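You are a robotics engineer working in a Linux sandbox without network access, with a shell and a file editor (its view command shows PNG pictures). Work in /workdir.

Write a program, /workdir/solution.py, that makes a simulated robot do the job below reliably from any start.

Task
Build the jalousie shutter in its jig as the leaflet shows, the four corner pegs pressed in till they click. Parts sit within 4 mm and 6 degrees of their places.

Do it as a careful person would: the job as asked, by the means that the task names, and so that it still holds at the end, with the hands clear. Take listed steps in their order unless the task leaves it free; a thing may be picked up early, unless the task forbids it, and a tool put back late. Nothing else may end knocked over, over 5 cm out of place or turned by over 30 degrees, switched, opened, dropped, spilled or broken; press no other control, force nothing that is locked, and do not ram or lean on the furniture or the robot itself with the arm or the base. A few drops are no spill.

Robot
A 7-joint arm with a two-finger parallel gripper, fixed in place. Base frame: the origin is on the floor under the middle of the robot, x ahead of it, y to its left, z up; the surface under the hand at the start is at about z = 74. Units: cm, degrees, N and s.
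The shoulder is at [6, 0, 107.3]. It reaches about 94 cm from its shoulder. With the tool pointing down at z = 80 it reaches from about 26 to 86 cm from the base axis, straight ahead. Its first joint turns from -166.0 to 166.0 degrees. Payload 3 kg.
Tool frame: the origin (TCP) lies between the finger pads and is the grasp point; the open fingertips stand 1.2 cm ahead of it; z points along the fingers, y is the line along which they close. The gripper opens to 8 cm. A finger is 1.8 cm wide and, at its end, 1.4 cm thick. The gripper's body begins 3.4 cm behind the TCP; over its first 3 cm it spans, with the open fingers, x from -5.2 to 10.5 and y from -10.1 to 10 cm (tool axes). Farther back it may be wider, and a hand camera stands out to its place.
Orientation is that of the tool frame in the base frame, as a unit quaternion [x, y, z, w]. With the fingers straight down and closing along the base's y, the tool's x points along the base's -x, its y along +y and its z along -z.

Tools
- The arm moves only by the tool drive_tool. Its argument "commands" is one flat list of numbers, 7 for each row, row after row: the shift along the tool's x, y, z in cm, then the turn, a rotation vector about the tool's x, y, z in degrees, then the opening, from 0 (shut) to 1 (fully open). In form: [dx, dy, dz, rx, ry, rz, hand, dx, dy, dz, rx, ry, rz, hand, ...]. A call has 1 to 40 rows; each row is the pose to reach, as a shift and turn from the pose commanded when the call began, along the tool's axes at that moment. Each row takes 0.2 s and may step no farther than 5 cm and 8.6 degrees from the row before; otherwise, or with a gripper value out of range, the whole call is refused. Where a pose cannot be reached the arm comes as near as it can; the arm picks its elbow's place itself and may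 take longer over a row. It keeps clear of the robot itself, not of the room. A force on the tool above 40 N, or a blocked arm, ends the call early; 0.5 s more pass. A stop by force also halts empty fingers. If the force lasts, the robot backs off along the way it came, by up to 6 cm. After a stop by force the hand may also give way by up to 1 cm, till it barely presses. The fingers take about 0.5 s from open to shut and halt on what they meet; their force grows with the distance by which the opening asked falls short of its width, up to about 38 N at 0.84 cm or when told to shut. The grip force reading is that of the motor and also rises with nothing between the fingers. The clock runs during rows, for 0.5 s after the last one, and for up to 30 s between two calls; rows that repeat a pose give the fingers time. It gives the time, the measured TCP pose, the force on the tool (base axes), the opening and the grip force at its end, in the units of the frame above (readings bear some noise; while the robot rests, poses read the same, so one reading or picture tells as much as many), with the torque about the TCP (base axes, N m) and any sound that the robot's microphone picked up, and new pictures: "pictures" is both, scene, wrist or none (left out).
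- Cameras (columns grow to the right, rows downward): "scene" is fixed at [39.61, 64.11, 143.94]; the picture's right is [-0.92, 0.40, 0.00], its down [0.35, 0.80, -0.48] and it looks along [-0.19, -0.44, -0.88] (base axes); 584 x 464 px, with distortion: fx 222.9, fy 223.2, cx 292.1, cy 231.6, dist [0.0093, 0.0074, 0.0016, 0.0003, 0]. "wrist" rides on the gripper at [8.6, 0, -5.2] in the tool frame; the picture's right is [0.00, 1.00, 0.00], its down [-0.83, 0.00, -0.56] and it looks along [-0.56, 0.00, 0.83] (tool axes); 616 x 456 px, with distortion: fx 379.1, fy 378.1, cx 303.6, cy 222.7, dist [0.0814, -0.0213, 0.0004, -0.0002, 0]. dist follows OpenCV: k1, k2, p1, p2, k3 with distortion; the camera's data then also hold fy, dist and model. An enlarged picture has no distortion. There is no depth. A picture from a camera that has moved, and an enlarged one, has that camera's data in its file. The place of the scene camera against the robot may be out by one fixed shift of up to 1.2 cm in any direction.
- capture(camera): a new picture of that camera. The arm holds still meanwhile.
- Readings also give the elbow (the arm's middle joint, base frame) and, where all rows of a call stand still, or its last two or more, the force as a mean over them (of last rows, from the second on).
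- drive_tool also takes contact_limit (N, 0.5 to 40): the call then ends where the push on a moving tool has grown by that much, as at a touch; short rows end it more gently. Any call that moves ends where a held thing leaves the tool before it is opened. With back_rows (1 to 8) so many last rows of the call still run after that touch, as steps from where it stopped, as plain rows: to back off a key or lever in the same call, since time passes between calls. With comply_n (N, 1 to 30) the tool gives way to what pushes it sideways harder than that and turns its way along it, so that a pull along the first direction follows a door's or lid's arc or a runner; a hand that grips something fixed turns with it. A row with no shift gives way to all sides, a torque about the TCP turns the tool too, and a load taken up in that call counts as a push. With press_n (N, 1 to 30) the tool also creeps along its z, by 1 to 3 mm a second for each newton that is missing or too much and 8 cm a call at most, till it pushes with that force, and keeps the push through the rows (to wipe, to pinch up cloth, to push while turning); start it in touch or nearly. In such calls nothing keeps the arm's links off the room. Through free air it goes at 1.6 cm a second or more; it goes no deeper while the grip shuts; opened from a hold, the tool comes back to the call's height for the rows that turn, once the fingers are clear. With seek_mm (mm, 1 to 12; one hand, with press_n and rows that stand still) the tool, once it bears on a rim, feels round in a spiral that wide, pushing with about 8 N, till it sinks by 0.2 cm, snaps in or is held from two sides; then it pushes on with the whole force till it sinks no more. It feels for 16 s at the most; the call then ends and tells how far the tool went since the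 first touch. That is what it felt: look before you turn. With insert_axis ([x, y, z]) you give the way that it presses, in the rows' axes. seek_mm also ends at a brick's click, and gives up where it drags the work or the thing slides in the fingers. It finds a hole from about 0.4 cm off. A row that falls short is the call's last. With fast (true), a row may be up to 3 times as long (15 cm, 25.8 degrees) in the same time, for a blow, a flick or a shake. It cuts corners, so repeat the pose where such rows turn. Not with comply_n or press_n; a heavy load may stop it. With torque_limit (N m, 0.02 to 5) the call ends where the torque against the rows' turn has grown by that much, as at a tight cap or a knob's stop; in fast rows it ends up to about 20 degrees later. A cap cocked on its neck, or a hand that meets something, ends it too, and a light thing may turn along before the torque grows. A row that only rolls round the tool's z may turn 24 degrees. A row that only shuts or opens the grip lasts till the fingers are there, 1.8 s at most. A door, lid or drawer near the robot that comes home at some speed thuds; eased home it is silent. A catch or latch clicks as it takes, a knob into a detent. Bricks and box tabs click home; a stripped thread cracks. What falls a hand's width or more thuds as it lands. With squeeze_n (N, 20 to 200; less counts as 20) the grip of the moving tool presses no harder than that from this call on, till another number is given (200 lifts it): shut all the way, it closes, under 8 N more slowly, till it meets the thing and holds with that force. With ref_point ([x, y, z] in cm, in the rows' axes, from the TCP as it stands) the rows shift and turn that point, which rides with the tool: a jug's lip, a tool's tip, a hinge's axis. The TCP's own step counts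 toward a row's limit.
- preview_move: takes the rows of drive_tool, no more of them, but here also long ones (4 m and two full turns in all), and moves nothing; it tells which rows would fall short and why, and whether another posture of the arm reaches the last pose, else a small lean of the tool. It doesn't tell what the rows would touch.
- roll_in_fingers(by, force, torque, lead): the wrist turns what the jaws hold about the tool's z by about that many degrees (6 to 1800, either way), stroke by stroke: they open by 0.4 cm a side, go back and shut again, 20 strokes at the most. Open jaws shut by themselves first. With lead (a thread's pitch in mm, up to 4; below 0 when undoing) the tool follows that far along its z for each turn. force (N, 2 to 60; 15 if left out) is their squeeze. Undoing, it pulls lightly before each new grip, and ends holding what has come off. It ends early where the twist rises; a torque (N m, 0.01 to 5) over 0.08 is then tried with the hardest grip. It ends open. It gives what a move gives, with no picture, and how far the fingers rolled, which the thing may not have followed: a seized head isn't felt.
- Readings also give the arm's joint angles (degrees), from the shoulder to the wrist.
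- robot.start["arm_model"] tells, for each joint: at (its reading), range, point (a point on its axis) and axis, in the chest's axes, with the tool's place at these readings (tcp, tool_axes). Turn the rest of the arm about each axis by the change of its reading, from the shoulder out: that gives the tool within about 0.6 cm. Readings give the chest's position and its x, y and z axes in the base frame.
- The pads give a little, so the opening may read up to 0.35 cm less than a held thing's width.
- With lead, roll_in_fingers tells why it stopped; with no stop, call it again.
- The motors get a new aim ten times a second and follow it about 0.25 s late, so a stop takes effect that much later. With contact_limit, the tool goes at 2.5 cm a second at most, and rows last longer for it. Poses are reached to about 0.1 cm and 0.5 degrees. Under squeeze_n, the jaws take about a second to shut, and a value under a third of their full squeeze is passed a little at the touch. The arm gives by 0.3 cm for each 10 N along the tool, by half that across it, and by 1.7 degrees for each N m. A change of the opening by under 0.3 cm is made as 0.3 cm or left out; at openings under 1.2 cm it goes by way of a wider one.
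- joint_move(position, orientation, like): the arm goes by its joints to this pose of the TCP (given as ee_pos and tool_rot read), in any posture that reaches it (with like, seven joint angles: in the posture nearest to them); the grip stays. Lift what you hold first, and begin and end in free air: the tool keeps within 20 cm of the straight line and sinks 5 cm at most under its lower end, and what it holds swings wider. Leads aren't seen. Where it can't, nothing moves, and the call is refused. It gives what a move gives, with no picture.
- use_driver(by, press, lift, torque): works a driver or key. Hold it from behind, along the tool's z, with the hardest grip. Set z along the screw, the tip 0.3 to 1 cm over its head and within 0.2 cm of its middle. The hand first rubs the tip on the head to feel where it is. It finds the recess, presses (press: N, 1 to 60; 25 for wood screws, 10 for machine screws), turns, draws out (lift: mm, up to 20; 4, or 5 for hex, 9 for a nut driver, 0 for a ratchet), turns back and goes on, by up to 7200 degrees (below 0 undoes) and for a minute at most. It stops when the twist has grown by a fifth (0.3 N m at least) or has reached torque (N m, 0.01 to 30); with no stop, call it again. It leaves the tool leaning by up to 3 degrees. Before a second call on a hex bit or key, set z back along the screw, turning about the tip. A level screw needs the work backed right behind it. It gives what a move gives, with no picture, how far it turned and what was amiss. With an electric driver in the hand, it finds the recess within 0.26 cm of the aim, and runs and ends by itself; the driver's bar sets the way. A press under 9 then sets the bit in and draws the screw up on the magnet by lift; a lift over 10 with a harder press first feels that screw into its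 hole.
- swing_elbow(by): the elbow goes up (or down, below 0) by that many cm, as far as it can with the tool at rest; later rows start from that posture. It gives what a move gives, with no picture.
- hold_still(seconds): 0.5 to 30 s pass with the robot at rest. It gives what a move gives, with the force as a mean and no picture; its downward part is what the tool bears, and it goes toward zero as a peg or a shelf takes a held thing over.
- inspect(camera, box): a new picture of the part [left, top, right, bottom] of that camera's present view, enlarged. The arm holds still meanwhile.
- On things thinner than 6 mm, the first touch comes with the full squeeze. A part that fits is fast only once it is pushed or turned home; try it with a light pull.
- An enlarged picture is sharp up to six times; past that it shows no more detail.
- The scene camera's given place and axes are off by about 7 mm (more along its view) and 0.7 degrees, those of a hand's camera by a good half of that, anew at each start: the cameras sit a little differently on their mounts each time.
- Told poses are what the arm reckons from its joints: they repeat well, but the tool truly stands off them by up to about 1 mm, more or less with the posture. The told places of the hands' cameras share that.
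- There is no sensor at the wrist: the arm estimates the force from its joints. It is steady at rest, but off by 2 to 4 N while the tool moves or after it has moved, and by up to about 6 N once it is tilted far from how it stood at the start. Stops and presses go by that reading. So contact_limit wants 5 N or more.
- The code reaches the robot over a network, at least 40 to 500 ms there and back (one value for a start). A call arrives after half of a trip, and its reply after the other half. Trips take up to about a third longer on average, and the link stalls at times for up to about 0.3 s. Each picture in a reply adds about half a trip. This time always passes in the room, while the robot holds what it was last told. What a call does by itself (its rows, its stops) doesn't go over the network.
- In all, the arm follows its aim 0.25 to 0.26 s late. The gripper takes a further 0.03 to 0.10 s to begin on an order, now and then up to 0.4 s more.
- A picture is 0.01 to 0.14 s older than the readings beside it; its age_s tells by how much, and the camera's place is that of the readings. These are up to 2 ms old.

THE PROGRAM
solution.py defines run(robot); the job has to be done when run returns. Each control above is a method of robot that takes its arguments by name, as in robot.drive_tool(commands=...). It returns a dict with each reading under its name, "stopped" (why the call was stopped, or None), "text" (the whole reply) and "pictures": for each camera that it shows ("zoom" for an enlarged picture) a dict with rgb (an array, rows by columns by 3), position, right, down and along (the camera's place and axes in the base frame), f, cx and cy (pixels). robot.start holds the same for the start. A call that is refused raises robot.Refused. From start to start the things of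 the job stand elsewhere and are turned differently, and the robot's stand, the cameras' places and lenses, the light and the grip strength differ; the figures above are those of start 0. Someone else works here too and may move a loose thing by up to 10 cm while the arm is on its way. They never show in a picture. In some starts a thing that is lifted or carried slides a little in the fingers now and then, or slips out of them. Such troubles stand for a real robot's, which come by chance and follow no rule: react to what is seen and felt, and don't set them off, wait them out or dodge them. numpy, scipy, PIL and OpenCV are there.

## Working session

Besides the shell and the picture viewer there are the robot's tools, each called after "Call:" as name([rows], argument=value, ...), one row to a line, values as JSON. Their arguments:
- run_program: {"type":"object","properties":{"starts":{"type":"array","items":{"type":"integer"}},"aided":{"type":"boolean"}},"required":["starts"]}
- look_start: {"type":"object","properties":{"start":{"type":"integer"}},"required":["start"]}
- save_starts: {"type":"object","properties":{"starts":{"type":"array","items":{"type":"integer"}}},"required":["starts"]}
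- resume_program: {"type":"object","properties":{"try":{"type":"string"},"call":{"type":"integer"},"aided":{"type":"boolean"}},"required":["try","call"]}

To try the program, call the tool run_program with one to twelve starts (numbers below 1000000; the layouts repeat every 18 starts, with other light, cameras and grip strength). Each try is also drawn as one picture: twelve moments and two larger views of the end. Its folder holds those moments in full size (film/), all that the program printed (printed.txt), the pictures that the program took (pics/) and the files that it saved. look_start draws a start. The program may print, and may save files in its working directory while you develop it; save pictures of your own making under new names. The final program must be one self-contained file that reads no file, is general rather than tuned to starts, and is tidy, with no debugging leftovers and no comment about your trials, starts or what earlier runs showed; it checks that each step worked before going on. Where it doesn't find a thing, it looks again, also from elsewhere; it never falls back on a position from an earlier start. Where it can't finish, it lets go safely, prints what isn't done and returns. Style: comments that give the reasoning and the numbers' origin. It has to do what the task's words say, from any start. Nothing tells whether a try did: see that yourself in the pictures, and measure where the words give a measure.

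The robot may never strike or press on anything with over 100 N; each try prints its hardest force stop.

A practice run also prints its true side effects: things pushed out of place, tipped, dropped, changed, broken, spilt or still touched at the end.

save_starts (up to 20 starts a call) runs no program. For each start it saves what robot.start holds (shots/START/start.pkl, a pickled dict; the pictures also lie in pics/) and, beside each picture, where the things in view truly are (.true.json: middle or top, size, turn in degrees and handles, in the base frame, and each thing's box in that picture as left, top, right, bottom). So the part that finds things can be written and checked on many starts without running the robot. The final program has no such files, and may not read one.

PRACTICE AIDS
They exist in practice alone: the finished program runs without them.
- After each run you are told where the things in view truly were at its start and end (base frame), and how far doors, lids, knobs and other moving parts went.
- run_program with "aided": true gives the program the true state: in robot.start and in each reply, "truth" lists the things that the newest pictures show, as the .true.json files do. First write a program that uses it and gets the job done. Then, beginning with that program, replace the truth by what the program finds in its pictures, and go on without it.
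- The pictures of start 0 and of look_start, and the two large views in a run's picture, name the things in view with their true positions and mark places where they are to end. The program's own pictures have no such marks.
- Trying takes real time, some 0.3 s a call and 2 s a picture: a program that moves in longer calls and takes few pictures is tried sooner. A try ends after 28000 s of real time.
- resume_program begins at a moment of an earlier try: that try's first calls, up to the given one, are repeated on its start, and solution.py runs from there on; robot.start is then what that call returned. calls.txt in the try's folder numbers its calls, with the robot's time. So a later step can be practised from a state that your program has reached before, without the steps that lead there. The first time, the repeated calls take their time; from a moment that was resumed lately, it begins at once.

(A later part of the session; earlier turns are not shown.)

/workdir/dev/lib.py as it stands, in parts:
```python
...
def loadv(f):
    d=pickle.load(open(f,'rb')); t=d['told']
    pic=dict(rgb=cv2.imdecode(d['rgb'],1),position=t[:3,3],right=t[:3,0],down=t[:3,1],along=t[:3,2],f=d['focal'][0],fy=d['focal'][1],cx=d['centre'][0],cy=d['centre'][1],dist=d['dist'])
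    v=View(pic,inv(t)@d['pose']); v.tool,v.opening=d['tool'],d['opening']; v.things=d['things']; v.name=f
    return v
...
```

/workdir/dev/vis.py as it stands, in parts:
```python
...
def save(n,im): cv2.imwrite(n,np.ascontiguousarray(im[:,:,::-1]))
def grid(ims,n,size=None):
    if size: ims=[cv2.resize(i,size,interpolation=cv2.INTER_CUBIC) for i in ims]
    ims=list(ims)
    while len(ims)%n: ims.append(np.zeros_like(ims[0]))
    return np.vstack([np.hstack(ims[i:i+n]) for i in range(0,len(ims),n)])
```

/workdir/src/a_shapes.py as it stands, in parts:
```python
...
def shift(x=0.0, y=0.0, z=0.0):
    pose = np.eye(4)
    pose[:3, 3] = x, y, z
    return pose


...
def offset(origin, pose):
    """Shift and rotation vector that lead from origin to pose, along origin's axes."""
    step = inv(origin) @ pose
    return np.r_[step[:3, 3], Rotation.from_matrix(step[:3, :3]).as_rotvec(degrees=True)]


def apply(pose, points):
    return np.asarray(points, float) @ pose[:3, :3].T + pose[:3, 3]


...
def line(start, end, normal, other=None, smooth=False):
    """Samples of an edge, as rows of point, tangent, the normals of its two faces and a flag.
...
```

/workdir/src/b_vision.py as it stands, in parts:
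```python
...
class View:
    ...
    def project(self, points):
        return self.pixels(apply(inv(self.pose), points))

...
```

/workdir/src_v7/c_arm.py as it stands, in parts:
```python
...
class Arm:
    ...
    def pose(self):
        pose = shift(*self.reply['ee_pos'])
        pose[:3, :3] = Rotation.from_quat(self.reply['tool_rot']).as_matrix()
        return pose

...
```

```bash
cd /workdir && cat src/f_build.py
```

```text
# ---------------------------------------------------------------------------------------------
# Building
# ---------------------------------------------------------------------------------------------

# How far over its seat a long part's ends pass the posts' tops, and from how far over it down it is
# hemmed in on the inner side too: a rail by the jig's ridge, a stile by the rails' middles.
ENTRIES = {RAIL: (POST, 0.3), STILE: (POST - FRAME / 2, FRAME / 2), STRIP: (POST - FRAME, 0.0)}
# Where a slat can be let go: how far out of its slot, and at what lean. Where the hand has no room to
# bring it deep, it is stood steeper into the slots' mouths, and slides home from there.
SLAT_RELEASES = ((0.8, 40), (1.4, 40), (2.0, 40), (2.8, 38), (3.1, 36), (3.2, 33), (3.3, 30), (3.35, 28), (3.45, 26))
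SPARE_TRIES = 10         # for each kind of part


class Builder:
    def __init__(self, robot):
        self.arm = Arm(robot)
        self.bench = Bench(self.arm)
        self.hands = Hands(self.arm, self.bench)

    def slot(self, k):
        """The seat in the k-th pair of slots, as the two stiles really lie."""
        ends = sorted((apply(inv(self.bench.jig.pose) @ stile.pose, (SLOTS[k], 0, 0))
                       for stile in self.bench.placed('stile')), key=lambda end: end[1])
        x, y, _ = np.mean(ends, axis=0)
        return shift(x, y, SLOT_LEVEL) @ turn(z=bearing(ends[1] - ends[0]) - 90) @ turn(y=SLOT_LEAN) @ turn(z=90)

    def open_seats(self, kind):
        """The places in the jig that still want a part of this kind, in the order of filling."""
        if kind is RAIL:
            # Against the posts, so that the stiles have all the play between the rails.
            seats = [shift(end * (HOLE_X + 0.04), 0, FRAME / 2) @ turn(z=90) for end in (-1, 1)]
        elif kind is SLAT:
            seats = [self.slot(k) for k in range(len(SLOTS))]
        elif kind is PEG:
            seats = [shift(end * HOLE_X, side * HOLE_Y, FRAME + 1.0 - 1.5) for side in (1, -1) for end in (-1, 1)]
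        else:
            seats = [shift(0, side * HOLE_Y, FRAME / 2 if kind is STILE else FRAME + 0.5) for side in (1, -1)]
        filled = [(inv(self.bench.jig.pose) @ thing.pose)[:2, 3] for thing in self.bench.placed(kind.name)]
        return [seat for seat in seats if all(norm(seat[:2, 3] - spot) > 1.3 for spot in filled)]

    def fetch(self, kind, places_for):
        """Takes a part of this kind: one that lies about, or else one from either end of its holder."""
        bench = self.bench
        if bench.seats.get(kind) and not bench.known(kind.name):
            holder = bench.find(HOLDERS[kind], kind)[0]
            ends = [Thing(kind, holder.pose @ bench.seats[kind][end]) for end in (0, -1)]
            return self.hands.take(ends, places_for, holder)
        parts = bench.find(kind.name, kind)
        for part in parts:
            if part.roll() and kind is SLAT:
                return self.hands.scoop(part, places_for(SLAT))
            if part.roll() and kind is not PEG:
                self.hands.stand_up(part)
                raise Mishap(f'the {kind.name} had fallen over and had to be turned')
        return self.hands.take(parts, places_for)

    def inspect(self, shape, place, distance, leans=range(-25, 35, 5)):
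        """A view of the part at this place in the jig, with the camera set right by the work that it shows."""
        heading = tilt_and_heading(inv(self.bench.jig.pose) @ self.arm.aim)[1]
        view = self.bench.look_at(place[:3, 3], distance, [heading, heading + 180], leans)
        register(view, self.bench.fixed, [Thing(shape, self.bench.jig.pose @ place)])
        return view

    # -- Rails, stiles and cover strips ----------------------------------------------------

    def lay(self, kind):
        """Lays a long part between the posts."""
        arm, bench, hands = self.arm, self.bench, self.hands

        def places_for(shape):
            seats = self.open_seats(kind)
            if kind is STILE:
                return [seat for seat in seats if shape is SLOTTED[-np.sign(seat[1, 3])]]
            return [seats[0], seats[0] @ turn(z=180)]

        seat = self.fetch(kind, places_for)
        shape, home = arm.load.shape, bench.jig.pose @ seat
        inward, far = -seat[:3, 3] * (1, 1, 0) / norm(seat[:2, 3]), -np.sign(arm.load.pose[0, 0])
        # It is first held inward and back from its seat, where the picture shows the corner beside it.
        back = -far * seat[:3, 0] * (shape.size[0] / 2 - abs(inv(arm.load.pose)[0, 3]) - 5)
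        hands.carry(shift(*(6 * inward + back)) @ seat)
        if not any(self.enter(seat, *ENTRIES[kind], inward, end) for end in (far, -far, far)):
            raise Mishap(f'the {shape.name} does not go into its place')
        hands.release(shape.size[1] + 1.0)
        view = self.inspect(shape, seat, 13 + 0.7 * shape.size[0])
        pose = refine([view], shape, home, [0.3, 0.3, 0.3, 1, 1, 1], bench.fixed)
        dbg('check', shape.name, offset(home, pose), round(quality(view, shape, pose, bench.fixed), 2), loud=norm(offset(home, pose)[:3]) > 0.2 or quality(view, shape, pose, bench.fixed) < 0.8)  #DBG
        show('check', view, bench.fixed + [Thing(shape, pose)])  #DBG
        if quality(view, shape, pose, bench.fixed) < LIKELY or not seated(shape, pose, home):
            raise Mishap(f'the {shape.name} does not lie in its place')
        bench.built.append(Thing(shape, refine([view], shape, home, [0.1, 0.1, 0.01, 0.01, 0.01, 0.3], bench.fixed)))

    def enter(self, seat, entry, ledge, inward, lead):
        """Brings the held long part into its seat, or else out again. Tells which.

        There is too little play to drop it straight in. So its end toward lead * x dips in first and
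        slides to the end wall, the other end follows, and then it slides to the side walls and down.
        """
        arm, hands, shape = self.arm, self.hands, self.arm.load.shape
        pivot = shift(lead * shape.size[0] / 2, 0, POST + 0.2 - entry - seat[2, 3])

        def place(lengthwise, outward, height, pitch):
            level = shift(*(-outward * inward)) @ seat @ shift(lead * lengthwise, 0, height)
            return level @ pivot @ turn(y=lead * pitch) @ inv(pivot)

        # The arm gives 0.15 for 10 N, so aiming 0.1 to 0.2 past a wall or ledge holds the part against it.
        wall, inside, pressed = 0.2, max(entry - 1.0, ledge - 0.25), ledge - 0.15
        stages = np.array([(-0.4, -0.4, entry + 0.6, 5), (-0.4, -0.4, inside, 5), (wall, -0.4, inside, 5),
                           (wall, -0.4, max(inside, pressed), 0), (0, -0.4, pressed, 0), (0, wall, pressed, 0),
                           (0, wall, max(ledge - 0.5, 0), 0), (0, 0.02, 0.1, 0), (0, 0.02, -0.05, 0)])
        hands.line_up(place(*stages[0]))
        rows = []
        for start, end in zip(stages, stages[1:]):
            count = int(norm((end - start) / (0.5, 0.5, 0.5, 1.2))) + 1
            rows += [hands.tool_for(place(*(start + (end - start) * min(1, k / count)))) for k in range(1, count + 2)]
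        arm.drive(rows[:39] + rows[-1:], contact_limit=20, pictures='wrist')
        through = not arm.reply['stopped']  #DBG
        for radius in (0.15, 0.3, None):
            _, seen = hands.measure(0.3)
            dbg('down', through, offset(seat, seen), arm.reply['force'], arm.reply['torque'], loud=not (through and seated(shape, seen, seat)))  #DBG
            if seated(shape, seen, seat):
                return True
            if radius:
                arm.wiggle(hands.tool_for(seat), radius, 8, pictures='wrist')
        arm.move(raised(arm.aim, entry + 2.5), step=1.0, picture=True)
        hands.measure(1.0)
        return False

    # -- Slats -----------------------------------------------------------------------------

    def slide_slat(self):
        """Slides a slat into the next pair of slots."""
        arm, bench, hands = self.arm, self.bench, self.hands
        seat = self.open_seats(SLAT)[0]

        def slat_at(out, lean, aside=0.0):
            return seat @ shift(0, -aside, out - 1.9) @ turn(x=lean - SLOT_LEAN) @ shift(z=1.9)

        steepest = slat_at(*SLAT_RELEASES[-1])
        way = inv(steepest) @ self.fetch(SLAT, lambda shape: [steepest, steepest @ turn(z=180)])

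        def room(release):
            tools = [hands.tool_for(slat_at(out, release[1]) @ way) for out in np.arange(release[0], 7.5, 0.3)]
            least = min(clearance(tool, 2.0, bench.obstacles()) for tool in tools)
            return min(0.25, least) - (not arm.reaches(tools[0]))

        hands.carry(slat_at(7.5, max(SLAT_RELEASES, key=room)[1]) @ way)
        for bias in (0.13, 0.2, 0.25):
            out, lean = max(SLAT_RELEASES, key=room)
            dbg('slat', out, lean)  #DBG
            hands.line_up(slat_at(5.0, lean, -0.1) @ way)
            # Its lower edge passes under the slots' lips, 3.65 out, with 0.1 to spare only if it rides
            # on their ramps. So it is aimed into the ramps, and more so with each try.
            goal = hands.tool_for(slat_at(out, lean, bias - 0.05) @ way)
            arm.move(hands.tool_for(slat_at(3.9, lean, bias) @ way), goal, step=0.5, contact_limit=15, picture=True)
            _, seen = hands.measure(0.3)
            ends = apply(inv(seat) @ seen, [(-7.9, 0, -1.9), (7.9, 0, -1.9)])
            dbg('short', offset(arm.pose, goal), arm.reply['force'], ends.ravel(), loud=ends[:, 2].max() + 1.9 > out + 0.2)  #DBG
            if ends[:, 2].max() + 1.9 < np.clip(out + 0.3, 3.0, 3.62):
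                break
            arm.withdraw(3.0, picture=True)
            hands.measure(1.0)
        else:
            raise Mishap('the slat does not go into its slots')
        hands.release(2.0)
        self.seat_slat(seat)

    def seat_slat(self, seat):
        """Sees that the slat which stands in these slots is at their bottom, and pushes it if not."""
        arm, bench, home = self.arm, self.bench, self.bench.jig.pose @ seat
        for _ in range(3):
            view = bench.look_at(seat[:3, 3], 25, [90, 270])
            register(view, bench.fixed)
            stuck = [0], [0], np.arange(0, 3.7, 0.1), [0], span(12, 1), [0]        # out of its slots, and askew
            pose = best_nearby(view, SLAT, home, stuck, 0.04, bench.fixed)
            pose = refine([view], SLAT, pose, [0.2, 0.04, 0.3, 3, 2, 0.5], bench.fixed, CLOSE_FIT)
            tops = apply(inv(home) @ pose, [(-7.9, 0, 1.9), (7.9, 0, 1.9)])
            dbg('slat check', offset(home, pose), round(quality(view, SLAT, pose, bench.fixed), 2), loud=norm(offset(home, pose)[:3]) > 0.25 or quality(view, SLAT, pose, bench.fixed) < 0.65)  #DBG
            show('slat', view, bench.fixed + [Thing(SLAT, pose)])  #DBG
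            if quality(view, SLAT, pose, bench.fixed) < 0.45:
                break
            if tops[:, 2].max() < 1.9 + 0.35:
                bench.built.append(Thing(SLAT, home))
                return
            # Its higher end is pushed along the slot till the fingertips are level with the frame's top.
            along = np.clip(-20 * offset(home, pose)[4] / 7.9, -4, 4)
            goal = self.hands.poke(apply(seat, (along, 0, 1.9)) * (1, 1, 0) + FRAME * Z, (0, 180))
            arm.asked = 0.0
            arm.travel(shift(*((tops[:, 2].max() - 1.0) * home[:3, 2])) @ goal, bench.top + 2.3)
            dbg('push', arm.feel(goal, 10), loud=True)  #DBG
            arm.withdraw(3.0)
        raise Mishap('the slat does not lie in its slots')

    # -- Pegs ------------------------------------------------------------------------------

    def press_peg(self):
        """Stands a peg in the next corner's hole and presses it home."""
        arm, bench, hands = self.arm, self.bench, self.hands
        seat, jig = self.open_seats(PEG)[0], bench.jig.pose
        strip = min(bench.placed(STRIP.name), key=lambda thing: thing.distance([(jig @ seat)[:3, 3]])[0])
        # The peg slides in freely till it is 2.3 out. That far it is brought in the fingers.
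        place = self.fetch(PEG, lambda shape: [raised(seat, 2.25) @ turn(z=yaw) for yaw in range(0, 360, 45)])
        hands.carry(place)
        for _ in range(3):
            view = hands.line_up(at_height(place, seat[2, 3] + SHANK + 0.6))
            strip.pose = refine([view], STRIP, strip.pose, [0.05, 0.05, 0.01, 0.01, 0.01, 0.2],
                                bench.besides(strip) + [Thing(PEG, view.tool @ arm.load.pose)], CLOSE_FIT)
            holes = apply(inv(jig) @ strip.pose, [(-HOLE_X, 0, 0), (HOLE_X, 0, 0)])
            place[:2, 3] = min(holes, key=lambda hole: norm(hole - seat[:3, 3]))[:2]
            goal = hands.tool_for(place)
            arm.move(raised(goal, SHANK - 2.25 + 0.35), exact=True)
            short = arm.feel(goal, 10)
            dbg('peg', round(short, 2), arm.reply['force'], loud=short > 0.5)  #DBG
            # On the strip its tip stands 2.15 short, on the rim of the stile's hole 1.15.
            if short > 1.6:
                arm.press([arm.aim] * 8, 10, seek_mm=4)
                dbg('seek', offset(arm.pose, goal), arm.reply['text'].split('\n')[-3:], loud=True)  #DBG
            if (arm.pose - goal)[2, 3] > 0.8:
                arm.wiggle(goal, 0.2, 10)
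                dbg('wiggle', offset(arm.pose, goal), loud=True)  #DBG
            # A peg that has hit the rim may have been pushed up between the pads, so its own place counts.
            _, seen = hands.measure(0.3)
            dbg('peg in', offset(place, seen))  #DBG
            if seen[2, 3] < place[2, 3] + 1.2:
                break
            arm.move(raised(arm.aim, 2.5), step=1.5, picture=True)
            hands.measure(1.0)
        else:
            raise Mishap('the peg does not go into its hole')
        arm.set_opening(2.6)
        arm.move(raised(arm.aim, 4.5), step=1.5)
        self.seat_peg(at_height(place, seat[2, 3]))

    def seat_peg(self, seat):
        """Presses the peg that stands in this hole with the shut fingertips till it clicks."""
        arm, bench, home = self.arm, self.bench, self.bench.jig.pose @ seat
        heading = tilt_and_heading(inv(bench.jig.pose) @ arm.aim)[1]
        for _ in range(3):
            goal = self.hands.told @ self.hands.poke(apply(seat, 2.9 * Z), (heading, heading + 90, heading - 90))
            out = self.hands.touch(raised(goal, -0.2), SHANK + 0.2) - 0.2
            clicked = 'snap' in arm.reply['text']
            dbg('touch', out, arm.reply['force'])  #DBG
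            # Push fits take 6 to 30 N. A peg that stays out may also stand on the rim of the rail's hole.
            for force, radius in ((22, 0.0), (26, 0.15), (30, 0.3)):
                if out > -0.1 and not clicked:
                    arm.wiggle(goal, radius, force)
                    clicked = 'snap' in arm.reply['text']
                    dbg('press', force, offset(goal, arm.pose), arm.reply['force'], clicked, loud=force > 22)  #DBG
            arm.move(raised(arm.pose, 3), step=1.5)
            view = self.inspect(PEG, seat, 18, [10, 0, 20])
            pose = refine([view], PEG, home, [0.05, 0.05, 0.5, 0.1, 0.1, 0.1], bench.fixed)
            dbg('peg check', offset(home, pose), round(quality(view, PEG, pose, bench.fixed), 2), clicked, loud=not clicked or quality(view, PEG, pose, bench.fixed) < 0.7)  #DBG
            show('peg', view, bench.fixed + [Thing(PEG, pose)])  #DBG
            if clicked or (quality(view, PEG, pose, bench.fixed) > SURE and offset(home, pose)[2] < 0.15):
                bench.built.append(Thing(PEG, home))
                return
        raise Mishap('the peg does not click home')

    # -- The leaflet's steps ---------------------------------------------------------------

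    def recover(self, kind):
        """After a mishap: empties the hand, and finds out where the parts of this kind have got to."""
        bench = self.bench
        self.arm.straighten(bench.top)
        if self.arm.load:
            self.hands.put_back()
        bench.seek(kind)
        # A part that turns out to be in a seat, or well on its way into one, stays there.
        for part, seat in itertools.product(bench.known(kind.name), self.open_seats(kind)):
            place = inv(bench.jig.pose @ seat) @ part.pose
            foot = apply(place, -part.shape.size[2] / 2 * Z)
            if kind in HOLDERS and norm(foot[:2]) < 0.5 and foot[2] < 1.2 and place[2, 2] > 0.9:
                bench.lose(part)
                (self.seat_slat if kind is SLAT else self.seat_peg)(seat)
            elif kind not in HOLDERS and not part.roll() and seated(part.shape, place, np.eye(4)):
                bench.loose.remove(part)
                bench.built.append(part)

    def fit_all(self, kind):
        """Fits all parts of this kind, and tells whether it could."""
        mishaps, troubled = 0, False
        while self.open_seats(kind) and mishaps <= SPARE_TRIES:
            try:
                troubled or step_begins(self, kind)  #DBG
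                if troubled:
                    self.recover(kind)
                elif kind is SLAT:
                    self.slide_slat()
                elif kind is PEG:
                    self.press_peg()
                else:
                    self.lay(kind)
                self.arm.let_go, troubled = None, False
            except Mishap as mishap:
                print(f'Looking again, as {mishap}.')
                dbg('MISHAP', 't', self.arm.reply['time_s'], 'pic', _N[1], 'at', xyy(inv(self.bench.jig.pose) @ self.arm.pose), loud=True)  #DBG
                mishaps, troubled = mishaps + 1, True
        return not self.open_seats(kind)

    def build(self):
        for spare in (2, 1, 0):
            try:
                self.bench.explore() if not RESUME else load_state(self)  #DBG
                break  #DBG
                self.bench.explore()
                break
            except Mishap:
                if not spare:
                    raise
        for kind in (RAIL, STILE, SLAT, STRIP, PEG):
            if not self.fit_all(kind):
                raise Mishap(f'the tries for the {kind.name}s are used up')

    def leave(self):
        """Sets down what is still held, takes the hand clear, and gives what the last look shows undone."""
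        arm, bench = self.arm, self.bench
        undone = [f'{count - len(bench.placed(kind.name))} {kind.name}(s) not fitted'
                  for kind, count in KIT.items() if len(bench.placed(kind.name)) < count]
        try:
            if arm.load:
                self.hands.put_back()
            if bench.built:
                view = bench.look_at((0, 0, 2), 33, [90, 270])
                register(view, bench.fixed)
                show('last', view, bench.fixed)  #DBG
                dbg('last', [round(sharpness(view, part.shape, part.pose, bench.besides(part), 0.2), 2) for part in bench.built], loud=True)  #DBG
                undone += [f'a {part.shape.name} not seen in its place' for part in bench.built
                           if in_sight(view, part, bench.besides(part))
                           and sharpness(view, part.shape, part.pose, bench.besides(part), 0.2) < 0.4]
        except Mishap as mishap:
            undone.append(str(mishap))
            if arm.load:
                # It is let go where it stands, but not before it rests on something.
                arm.feel(at_height(arm.aim, bench.table), 6.0)
                self.hands.release(arm.reply['opening'] + 1.0)
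        return undone


def seated(shape, pose, seat):
    """Whether a long part lies in its seat; on a post or a ridge, an end would be 0.3 or more too high."""
    ends = apply(inv(seat) @ pose, [(-shape.size[0] / 2, 0, 0), (shape.size[0] / 2, 0, 0)])
    return abs(ends[:, 1:]).max() < 0.28 and abs(ends[:, 0].mean()) < 0.35


def run(robot):
    builder = Builder(robot)
    try:
        builder.build()
    except Mishap as mishap:
        print(f'Giving up, as {mishap}.')
    except _Stop: return  #DBG
    undone = builder.leave()
    print('Not done: ' + '; '.join(undone) + '.' if undone else 'The shutter is built and its four pegs are home.')
    dbg('end', builder.arm.reply['time_s'], round(time.process_time()), loud=True)  #DBG
```

```bash
cd /workdir && grep -n "def edge_maps" src/b_vision.py; sed -n 30,150p src/b_vision.py
```

```text
36:    def edge_maps(self, explained=()):
        hue, saturation, value = cv2.split(cv2.cvtColor(self.smooth / 255, cv2.COLOR_RGB2HSV))
        self.colours = {'blue': (hue > 180) & (hue < 260) & (saturation > 0.12),
                        'wood': (hue > 25) & (hue < 55) & (saturation > 0.3),
                        'white': (saturation < np.where((hue > 25) & (hue < 70), 0.47, 0.3)) & (value > 0.1)}
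        self.distances, self.threshold = self.edge_maps()

    def edge_maps(self, explained=()):
        """For each of 8 edge directions, every pixel's distance from the nearest such edge.

        The edges of the things given as explained are left out.
        """
        image = cv2.GaussianBlur(self.smooth, (0, 0), 0.6)
        dx, dy = cv2.Sobel(image, cv2.CV_32F, 1, 0), cv2.Sobel(image, cv2.CV_32F, 0, 1)
        channel = (dx * dx + dy * dy).argmax(2)[..., None]
        dx, dy = (np.take_along_axis(d, channel, 2)[..., 0] for d in (dx, dy))
        grain = float(np.median(np.hypot(dx, dy)))
        low = max(10.0, 2.5 * grain)
        edges = cv2.Canny((8 * dx).astype(np.int16), (8 * dy).astype(np.int16), 8 * low, 14 * low,
                          L2gradient=True)
        for thing in explained:
            samples = self.visible(thing.shape, thing.pose, [other for other in explained if other is not thing])
            for u, v in self.project(apply(thing.pose, samples[:, :3]))[0]:
                cv2.circle(edges, (round(u), round(v)), 3, 0, -1)
        direction = (np.arctan2(dy, dx) / np.pi + 0.5) * self.BINS
        maps = []
        for k in range(self.BINS):
            alike = abs((direction - k + self.BINS / 2) % self.BINS - self.BINS / 2) < 1.0
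            maps.append(cv2.distanceTransform((~(alike & (edges > 0))).astype(np.uint8), cv2.DIST_L2, 3))
        return np.array(maps), low / 4

    def pixels(self, points):
        """Pixels of points given in the camera's frame, and whether they lie in the picture."""
        depth = np.maximum(points[..., 2], 1e-3)
        x, y = np.clip(points[..., 0] / depth, -1.6, 1.6), np.clip(points[..., 1] / depth, -1.6, 1.6)
        k1, k2, p1, p2, k3 = self.dist
        r2 = x * x + y * y
        gain = 1 + r2 * (k1 + r2 * (k2 + r2 * k3))
        u = self.centre[0] + self.focal[0] * (x * gain + 2 * p1 * x * y + p2 * (r2 + 2 * x * x))
        v = self.centre[1] + self.focal[1] * (y * gain + p1 * (r2 + 2 * y * y) + 2 * p2 * x * y)
        rows, columns = self.rgb.shape[:2]
        inside = (depth > 1) & (r2 < 2.5) & (u > 3) & (u < columns - 4) & (v > 3) & (v < rows - 4)
        return np.stack([u, v], -1), inside

    def project(self, points):
        return self.pixels(apply(inv(self.pose), points))

    def coloured(self, points, colour):
        """Which points show this colour, and which lie in the picture at all."""
        uv, inside = self.project(points)
        uv = (uv * inside[..., None] + 0.5).astype(int)
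        return self.colours[colour][uv[..., 1], uv[..., 0]] & inside, inside

    def hidden(self, points, things):
        """Which points the fingers or these things hide."""
        screens = [(thing.pose, thing.shape.boxes, -0.06) for thing in things]
        if self.tool is not None:
            screens.append((self.tool, finger_boxes(self.opening), 0.08))
        hidden = np.zeros(len(points), bool)
        for pose, boxes, margin in screens:
            back = inv(pose)
            hidden |= behind(apply(back, points), apply(back, self.pose[:3, 3]), boxes, margin)
        return hidden

    def visible(self, shape, pose, others):
        """The shape's edge samples that this view should show, about 4 pixels apart or more."""
        edges = shape.edges[facing(shape.edges, apply(inv(pose), self.pose[:3, 3])[None])[0]]
        uv, inside = self.project(apply(pose, edges[:, :3]))
        lengths = norm(self.project(apply(pose, edges[:, :3] + SAMPLE * edges[:, 3:6]))[0] - uv, axis=1)
        edges = edges[np.diff(np.floor(np.cumsum(inside * np.minimum(lengths / 4, 1)) + 0.5), prepend=0) > 0]
        return edges[~self.hidden(apply(pose, edges[:, :3]), [Thing(shape, pose), *others])]

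    def agreement(self, edges, poses, slack):
        """For each pose, the share of the edge samples with a like edge within about slack cm.

        Samples outside the picture count as half a miss, so that a thing mostly in view wins.
        """
        scores = []
        for start in range(0, len(poses), 2000):
            local = (inv(self.pose) @ poses[start:start + 2000]).astype(np.float32)
            axes, origins = local[:, :3, :3].transpose(0, 2, 1), local[:, None, :3, 3]
            points = edges[:, :3].astype(np.float32) @ axes + origins
            tangents = edges[:, 3:6].astype(np.float32) @ axes
            shown = facing(edges, -(origins @ local[:, :3, :3])[:, 0])
            uv, inside = self.pixels(points)
            uv = (uv * inside[..., None] + 0.5).astype(int)
            way = tangents[..., :2] * points[..., 2:] - points[..., :2] * tangents[..., 2:]
            bins = np.rint(np.arctan2(way[..., 1], way[..., 0]) / np.pi * self.BINS).astype(int) % self.BINS
            reach = 1.0 + slack * self.focal[0] / np.maximum(points[..., 2], 1)
            hits = np.exp(-0.5 * (self.distances[bins, uv[..., 1], uv[..., 0]] / reach) ** 2)
            scores.append((hits * (shown & inside)).sum(1) / ((shown * (0.5 + 0.5 * inside)).sum(1) + 1))
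        return np.concatenate(scores)

    def match(self, edges, pose, slack):
        """Looks across each edge sample for the picture's edge, up to slack cm and 2 pixels away.

        Gives the samples in the camera's frame, the gradient of their offset from the edge, that
        offset in pixels, whether there is an edge at all, and the pixels to a cm.
        """
        local = inv(self.pose) @ pose
        points = apply(local, edges[:, :3])
        uv = self.pixels(points)[0]
        slopes = np.stack([self.pixels(points + 1e-3 * axis)[0] - uv for axis in np.eye(3)], 2) / 1e-3
        along = np.einsum('nij,nj->ni', slopes, edges[:, 3:6] @ local[:3, :3].T)
        along /= norm(along, axis=1, keepdims=True) + 1e-9
        across = along[:, ::-1] * (1, -1)
        scale = self.focal[0] / points[:, 2]
        reach = np.minimum(2.0 + slack * scale, 30.0)
        steps = np.arange(-np.ceil(reach.max()) - 2, np.ceil(reach.max()) + 2.1, 0.5)
        profile = 0
        for aside in (-1.5, 0, 1.5):
            spots = (uv[:, None] + steps[:, None] * across[:, None] + aside * along[:, None]).astype(np.float32)
            profile += cv2.remap(self.smooth, spots[..., 0], spots[..., 1], cv2.INTER_LINEAR,
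                                 borderMode=cv2.BORDER_REPLICATE) / 3
        slope = norm(profile[:, 2:] - profile[:, :-2], axis=2)
        before, here, after, steps = slope[:, :-2], slope[:, 1:-1], slope[:, 2:], steps[2:-2]
        peaks = (here >= before) & (here > after) & (here > self.threshold) & (abs(steps) <= reach[:, None])
        # The root keeps a strong edge nearby from stealing a faint one that is right on the spot.
        merit = peaks * np.sqrt(here) * np.exp(-(steps / reach[:, None]) ** 2)
        best = np.arange(len(uv)), merit.argmax(1)
        bend = np.minimum(before[best] - 2 * here[best] + after[best], -1e-6)
        misses = steps[best[1]] + 0.25 * np.clip((before[best] - after[best]) / bend, -1, 1)
```

```bash
cd /workdir && cat dev/topcorner.py; echo -----; cat dev/slides.py; echo -----; cat dev/lib.py; echo ----; cat dev/hooks.py; ls runs | tail -20
```

```text
from lib import *
import vis
ims=[]
for a in sys.argv[1:]:
    r,k=a.split('@'); f=glob.glob(f'/workdir/runs/{r}/o{int(k):03d}_held.pkl')[0]; v=loadv(f)
    slat=v.things[0][1]; e=max((-7.9,7.9),key=lambda x:(inv(v.tool)@slat@shift(x))[0,3]); s=3
    raw=cv2.resize(v.rgb,None,fx=s,fy=s,interpolation=cv2.INTER_CUBIC)
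    for z in (-1.87,1.87):
        for y in (-.3,.3):
            p=(v.project(apply(slat,[(e*7.87/7.9,y*k,z) for k in (1.1,1.9)]))[0]+.5)*s-.5
            cv2.line(raw,tuple(p[0].astype(int)),tuple(p[1].astype(int)),(255,0,0),1)
    c=v.project(apply(slat,[(e,0,0)]))[0][0]; x,y=int(c[0]),int(np.clip(c[1]+10,100,356))
    im=raw[(y-100)*s:(y+100)*s,(x-45)*s:(x+45)*s].copy(); cv2.putText(im,a,(4,14),0,0.5,(255,255,0),1); ims.append(im)
vis.save('/workdir/v/a.png',vis.grid(ims,6))
-----
from lib import *
def dbg(*a,**k): pass
for d in sorted(glob.glob('/workdir/runs/04[345]_*')):
    prev=None
    for f in sorted(glob.glob(d+'/o*_*.pkl')):
        if 'close' in f: prev=None
        if 'held' not in f: continue
        p=pickle.load(open(f,'rb')); name,pose=p['things'][0]; rel=inv(p['tool'])@pose
        if prev is not None and name!='peg':
            o=offset(prev,rel)
            if norm(o[:3])>0.2 or norm(o[3:])>1.0:
                v=loadv(f); sh={'rail':RAIL,'stile':STILE,'slat':SLAT,'cover strip':STRIP}[name]
                q=refine([v],sh,v.tool@prev,GRIPS[name].spread,(),CLOSE_FIT)
                a,b=(confirmed(v,sh,x,())[1].sum() for x in (q,pose)); g=sharpness(v,sh,pose)-sharpness(v,sh,q)
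                if g>0.06: print(d[-12:],f[-13:-9],name,o,'gain',round(g,2),a,b,round(b/max(a,1),2),'left',offset(q,pose))
        prev=rel
-----
import sys, glob, json, pickle, time
sys.path.insert(0,'/workdir/dev')
from vis import load, save, grid
exec(''.join(open(f).read() for f in sorted(glob.glob('/workdir/src/*.py'))),globals())
np.set_printoptions(precision=2,suppress=True,linewidth=160)
def overlay(view,items,s=1.5,others=()):
    im=cv2.resize(view.rgb,None,fx=s,fy=s,interpolation=cv2.INTER_CUBIC)
    for shape,pose in items:
        e=view.visible(shape,pose,others)
        if not len(e): continue
        _,_,m,f,sc=view.match(e,pose,0.03); good=f&(abs(m)<0.9+0.03*sc)
        for u,g in zip(view.project(apply(pose,e[:,:3]))[0],good):
            u=(u+0.5)*s-0.5; cv2.circle(im,(int(round(u[0])),int(round(u[1]))),1,(0,255,0) if g else (255,0,255),-1)
    return im
def xyy(p): return np.r_[p[:3,3],bearing(p[:3,0])]
def loadv(f):
    d=pickle.load(open(f,'rb')); t=d['told']
    pic=dict(rgb=cv2.imdecode(d['rgb'],1),position=t[:3,3],right=t[:3,0],down=t[:3,1],along=t[:3,2],f=d['focal'][0],fy=d['focal'][1],cx=d['centre'][0],cy=d['centre'][1],dist=d['dist'])
    v=View(pic,inv(t)@d['pose']); v.tool,v.opening=d['tool'],d['opening']; v.things=d['things']; v.name=f
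    return v
def dbg(*a,**k): print(*a)
def show(*a): pass
----

# ---- dev hooks ----
import pickle, time, base64
np.set_printoptions(precision=2, suppress=True, linewidth=200)
_LOG = open('log.txt', 'w')
_N = [0, 0]
def dbg(*a, loud=False):
    print(*a, file=_LOG, flush=True)
    if loud: print(*a)
def log_call(arm, goal, options):
    r = arm.reply; _N[0] += 1
    snd = [l for l in r['text'].split('\n') if not l.startswith(('mean force','time_s','ee_pos','tool_rot','force','torque','opening','grip_force','joint','elbow','chest','picture'))]
    dbg(f"  t={r['time_s']:.1f}", np.array(r['ee_pos']), 'miss', offset(arm.pose, goal), 'F', r['force'], 'op', r['opening'], r['grip_force'],
        'j', np.round(r['joint angles']).astype(int), {k: v for k, v in options.items()}, r['stopped'] or '', snd or '')
def overlay(view, items, s=1.5, others=()):
    im = cv2.resize(view.rgb, None, fx=s, fy=s, interpolation=cv2.INTER_CUBIC)
    for k, (shape, pose) in enumerate(items):
        e = view.visible(shape, pose, list(others) + [Thing(*it) for j, it in enumerate(items) if j != k])
        if not len(e): continue
        _, _, m, f, sc = view.match(e, pose, 0.03); good = f & (abs(m) < 0.9 + 0.03 * sc)
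        for u, g in zip(view.project(apply(pose, e[:, :3]))[0], good):
            u = (u + 0.5) * s - 0.5; cv2.circle(im, (int(round(u[0])), int(round(u[1]))), 1, (0, 255, 0) if g else (255, 0, 255), -1)
    return im
def show(tag, view, things):
    _N[1] += 1; name = f'o{_N[1]:03d}_{tag}'.replace(' ', '_')
    cv2.imwrite(name + '.jpg', overlay(view, [(t.shape, t.pose) for t in things])[:, :, ::-1], [cv2.IMWRITE_JPEG_QUALITY, 85])
    pickle.dump(dict(rgb=cv2.imencode('.png', view.rgb)[1], told=view.told, pose=view.pose, focal=view.focal, centre=view.centre, dist=view.dist, tool=view.tool, opening=view.opening,
                     things=[(t.shape.name, t.pose) for t in things]), open(name + '.pkl', 'wb'))
    dbg('  [', name, ']')
def xyy(p): return np.r_[p[:3, 3], bearing(p[:3, 0])]
RESUME=None; STOP=99; BEFORE={}
_NAMES={'RAIL':RAIL,'STRIP':STRIP,'SLAT':SLAT,'PEG':PEG,'JIG':JIG,'S1':SLOTTED[1],'S-1':SLOTTED[-1],'S0':STILE}
class _Stop(Exception): pass
_STEP=[0]
def step_begins(b,kind):
    k=len(b.bench.built); n=b.bench; names={id(v):k for k,v in _NAMES.items()}
    f=lambda ts:[(names.get(id(t.shape),t.shape.name),t.pose) for t in ts]
    pickle.dump(dict(k=k,t=b.arm.reply['time_s'],jig=n.jig.pose,built=f(n.built),loose=f(n.loose),emptied=f(n.emptied),mount=b.arm.mount,shifts=b.arm.camera_shifts,seats=[n.seats[SLAT],n.seats[PEG]],
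        area=n.area,aim=b.arm.aim,asked=b.arm.asked,shoulder=b.arm.shoulder),open(f'state{_STEP[0]:02d}.pkl','wb'))
    dbg('=== step',k,kind.name,b.arm.reply['time_s'],'state',_STEP[0]); _STEP[0]+=1
    if k>=STOP: raise _Stop()
    if BEFORE.get(k): BEFORE[k].pop(0)(b)
def load_state(b):
    d=pickle.loads(base64.b64decode(RESUME)); b.bench.table=d['jig'][2,3]-PLATE
    n=b.bench; n.jig=Thing(JIG,d['jig']); n.seats={SLAT:d['seats'][0],PEG:d['seats'][1]}
    f=lambda ts:[Thing(_NAMES[k] if k in _NAMES else holder_shape(SLAT if k=='rack' else PEG,n.seats[SLAT if k=='rack' else PEG]),p) for k,p in ts]
    n.built,n.loose,n.emptied=f(d['built']),f(d['loose']),f(d.get('emptied',[])); a=b.arm; a.mount,a.camera_shifts,a.aim,a.asked,a.shoulder=d['mount'],d['shifts'],d['aim'],d['asked'],d['shoulder']
    n.area=d['area'] if d['area'].ndim==2 else ConvexHull(d['area'][:,0]).equations
def drop(kind, place, roll=0):
    """dev: takes a part of this kind and lets it go at a jig-frame pose"""
    def go(b):
        b.fetch(kind, lambda shape: [place, place @ turn(z=180)])
        b.arm.travel(b.hands.tool_for(place), b.hands.floor())
        b.arm.set_opening(7.0); b.arm.withdraw(3)
        raise Mishap('it was dropped on purpose')
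    return go

def zoom(arm, view, points, tag):
    uv=view.project(np.array(points))[0]; c=uv.mean(0); h=min(220,max(abs(uv-c).max()+15,40))
    c=np.clip(c,(h*1.35,h),(616-h*1.35,456-h))
    r=arm.robot.inspect(camera='wrist',box=[int(c[0]-h*1.35),int(c[1]-h),int(c[0]+h*1.35),int(c[1]+h)])
    p=r['pictures']['zoom']; dbg('zoom',{k:(v if k!='rgb' else np.shape(v)) for k,v in p.items()})
    v=View({**p,'position':p['position']-np.median(arm.camera_shifts,axis=0)},arm.mount); v.tool,v.opening=view.tool,view.opening
    show(tag,v,[])
041_start9
042_start7
043_start12
043_start13
043_start14
043_start15
043_start16
043_start17
044_start15
044_start17
044_start18
044_start20
044_start22
044_start30
045_start102
045_start103
045_start104
045_start106
045_start109
045_start114
```

```bash
cd /workdir/dev && cat > topcorner2.py <<'E'
from lib import *
import vis
ims=[]
for a in sys.argv[1:]:
    r,k=a.split('@'); f=glob.glob(f'/workdir/runs/{r}/o{int(k):03d}_held.pkl')[0]; v=loadv(f)
    slat=v.things[0][1]; e=max((-7.9,7.9),key=lambda x:(inv(v.tool)@slat@shift(x))[0,3]); s=6
    raw=cv2.resize(v.rgb,None,fx=s,fy=s,interpolation=cv2.INTER_CUBIC)
    for z in (1.9,):
        for y in (-.3,.3):
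            p=(v.project(apply(slat,[(e,y*k,z) for k in (1.3,1.9)]))[0]+.5)*s-.5
            cv2.line(raw,tuple(p[0].astype(int)),tuple(p[1].astype(int)),(255,0,0),1)
    c=v.project(apply(slat,[(e,0,1.9)]))[0][0]; x,y=int(c[0]),int(np.clip(c[1]+5,30,426))
    im=raw[(y-30)*s:(y+30)*s,(x-35)*s:(x+35)*s].copy(); cv2.putText(im,a,(4,14),0,0.5,(255,0,0),1); ims.append(im)
    print(a, offset(np.eye(4),inv(v.tool)@slat)[:3], c, apply(inv(slat),v.pose[:3,3]))
vis.save('/workdir/v/a.png',vis.grid(ims,4))
E
python3 topcorner2.py 045_start103@115 045_start103@120 045_start103@132 045_start103@148 045_start109@114 045_start109@117 045_start109@129 043_start15@123; grep -n "held" ../runs/045_start106/log.txt | sed -n 20,40p
```

```text
045_start103@115 [-2.99  0.01  1.22] [301.66 246.28] [-11.74   0.04   6.71]
045_start103@120 [-3.07  0.03  1.25] [303.77 227.9 ] [-11.41  -0.     7.41]
045_start103@132 [-3.08  0.03  1.24] [303.58 228.18] [-11.42   0.     7.41]
045_start103@148 [-1.9   0.02  1.36] [302.06 213.27] [11.13 -0.02  6.05]
045_start109@114 [-2.02 -0.05  1.21] [290.12 180.53] [-10.13   0.18   6.01]
045_start109@117 [-1.99 -0.04  1.3 ] [290.74 172.53] [-10.07   0.17   6.16]
045_start109@129 [-1.99 -0.04  1.3 ] [290.61 172.76] [-10.07   0.18   6.16]
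043_start15@123 [-1.37  0.    2.13] [327.1  307.59] [-12.17  -0.28   3.77]
191:  [ o047_held ]
213:  [ o051_held ]
216:  [ o052_held ]
222:  [ o054_held ]
228:  [ o056_held ]
248:  [ o060_held ]
253:  [ o061_held ]
259:  [ o063_held ]
265:  [ o065_held ]
285:  [ o069_held ]
288:  [ o070_held ]
294:  [ o072_held ]
300:  [ o074_held ]
320:  [ o078_held ]
324:  [ o079_held ]
330:  [ o081_held ]
338:  [ o083_held ]
359:  [ o087_held ]
362:  [ o088_held ]
368:  [ o090_held ]
374:  [ o092_held ]
```

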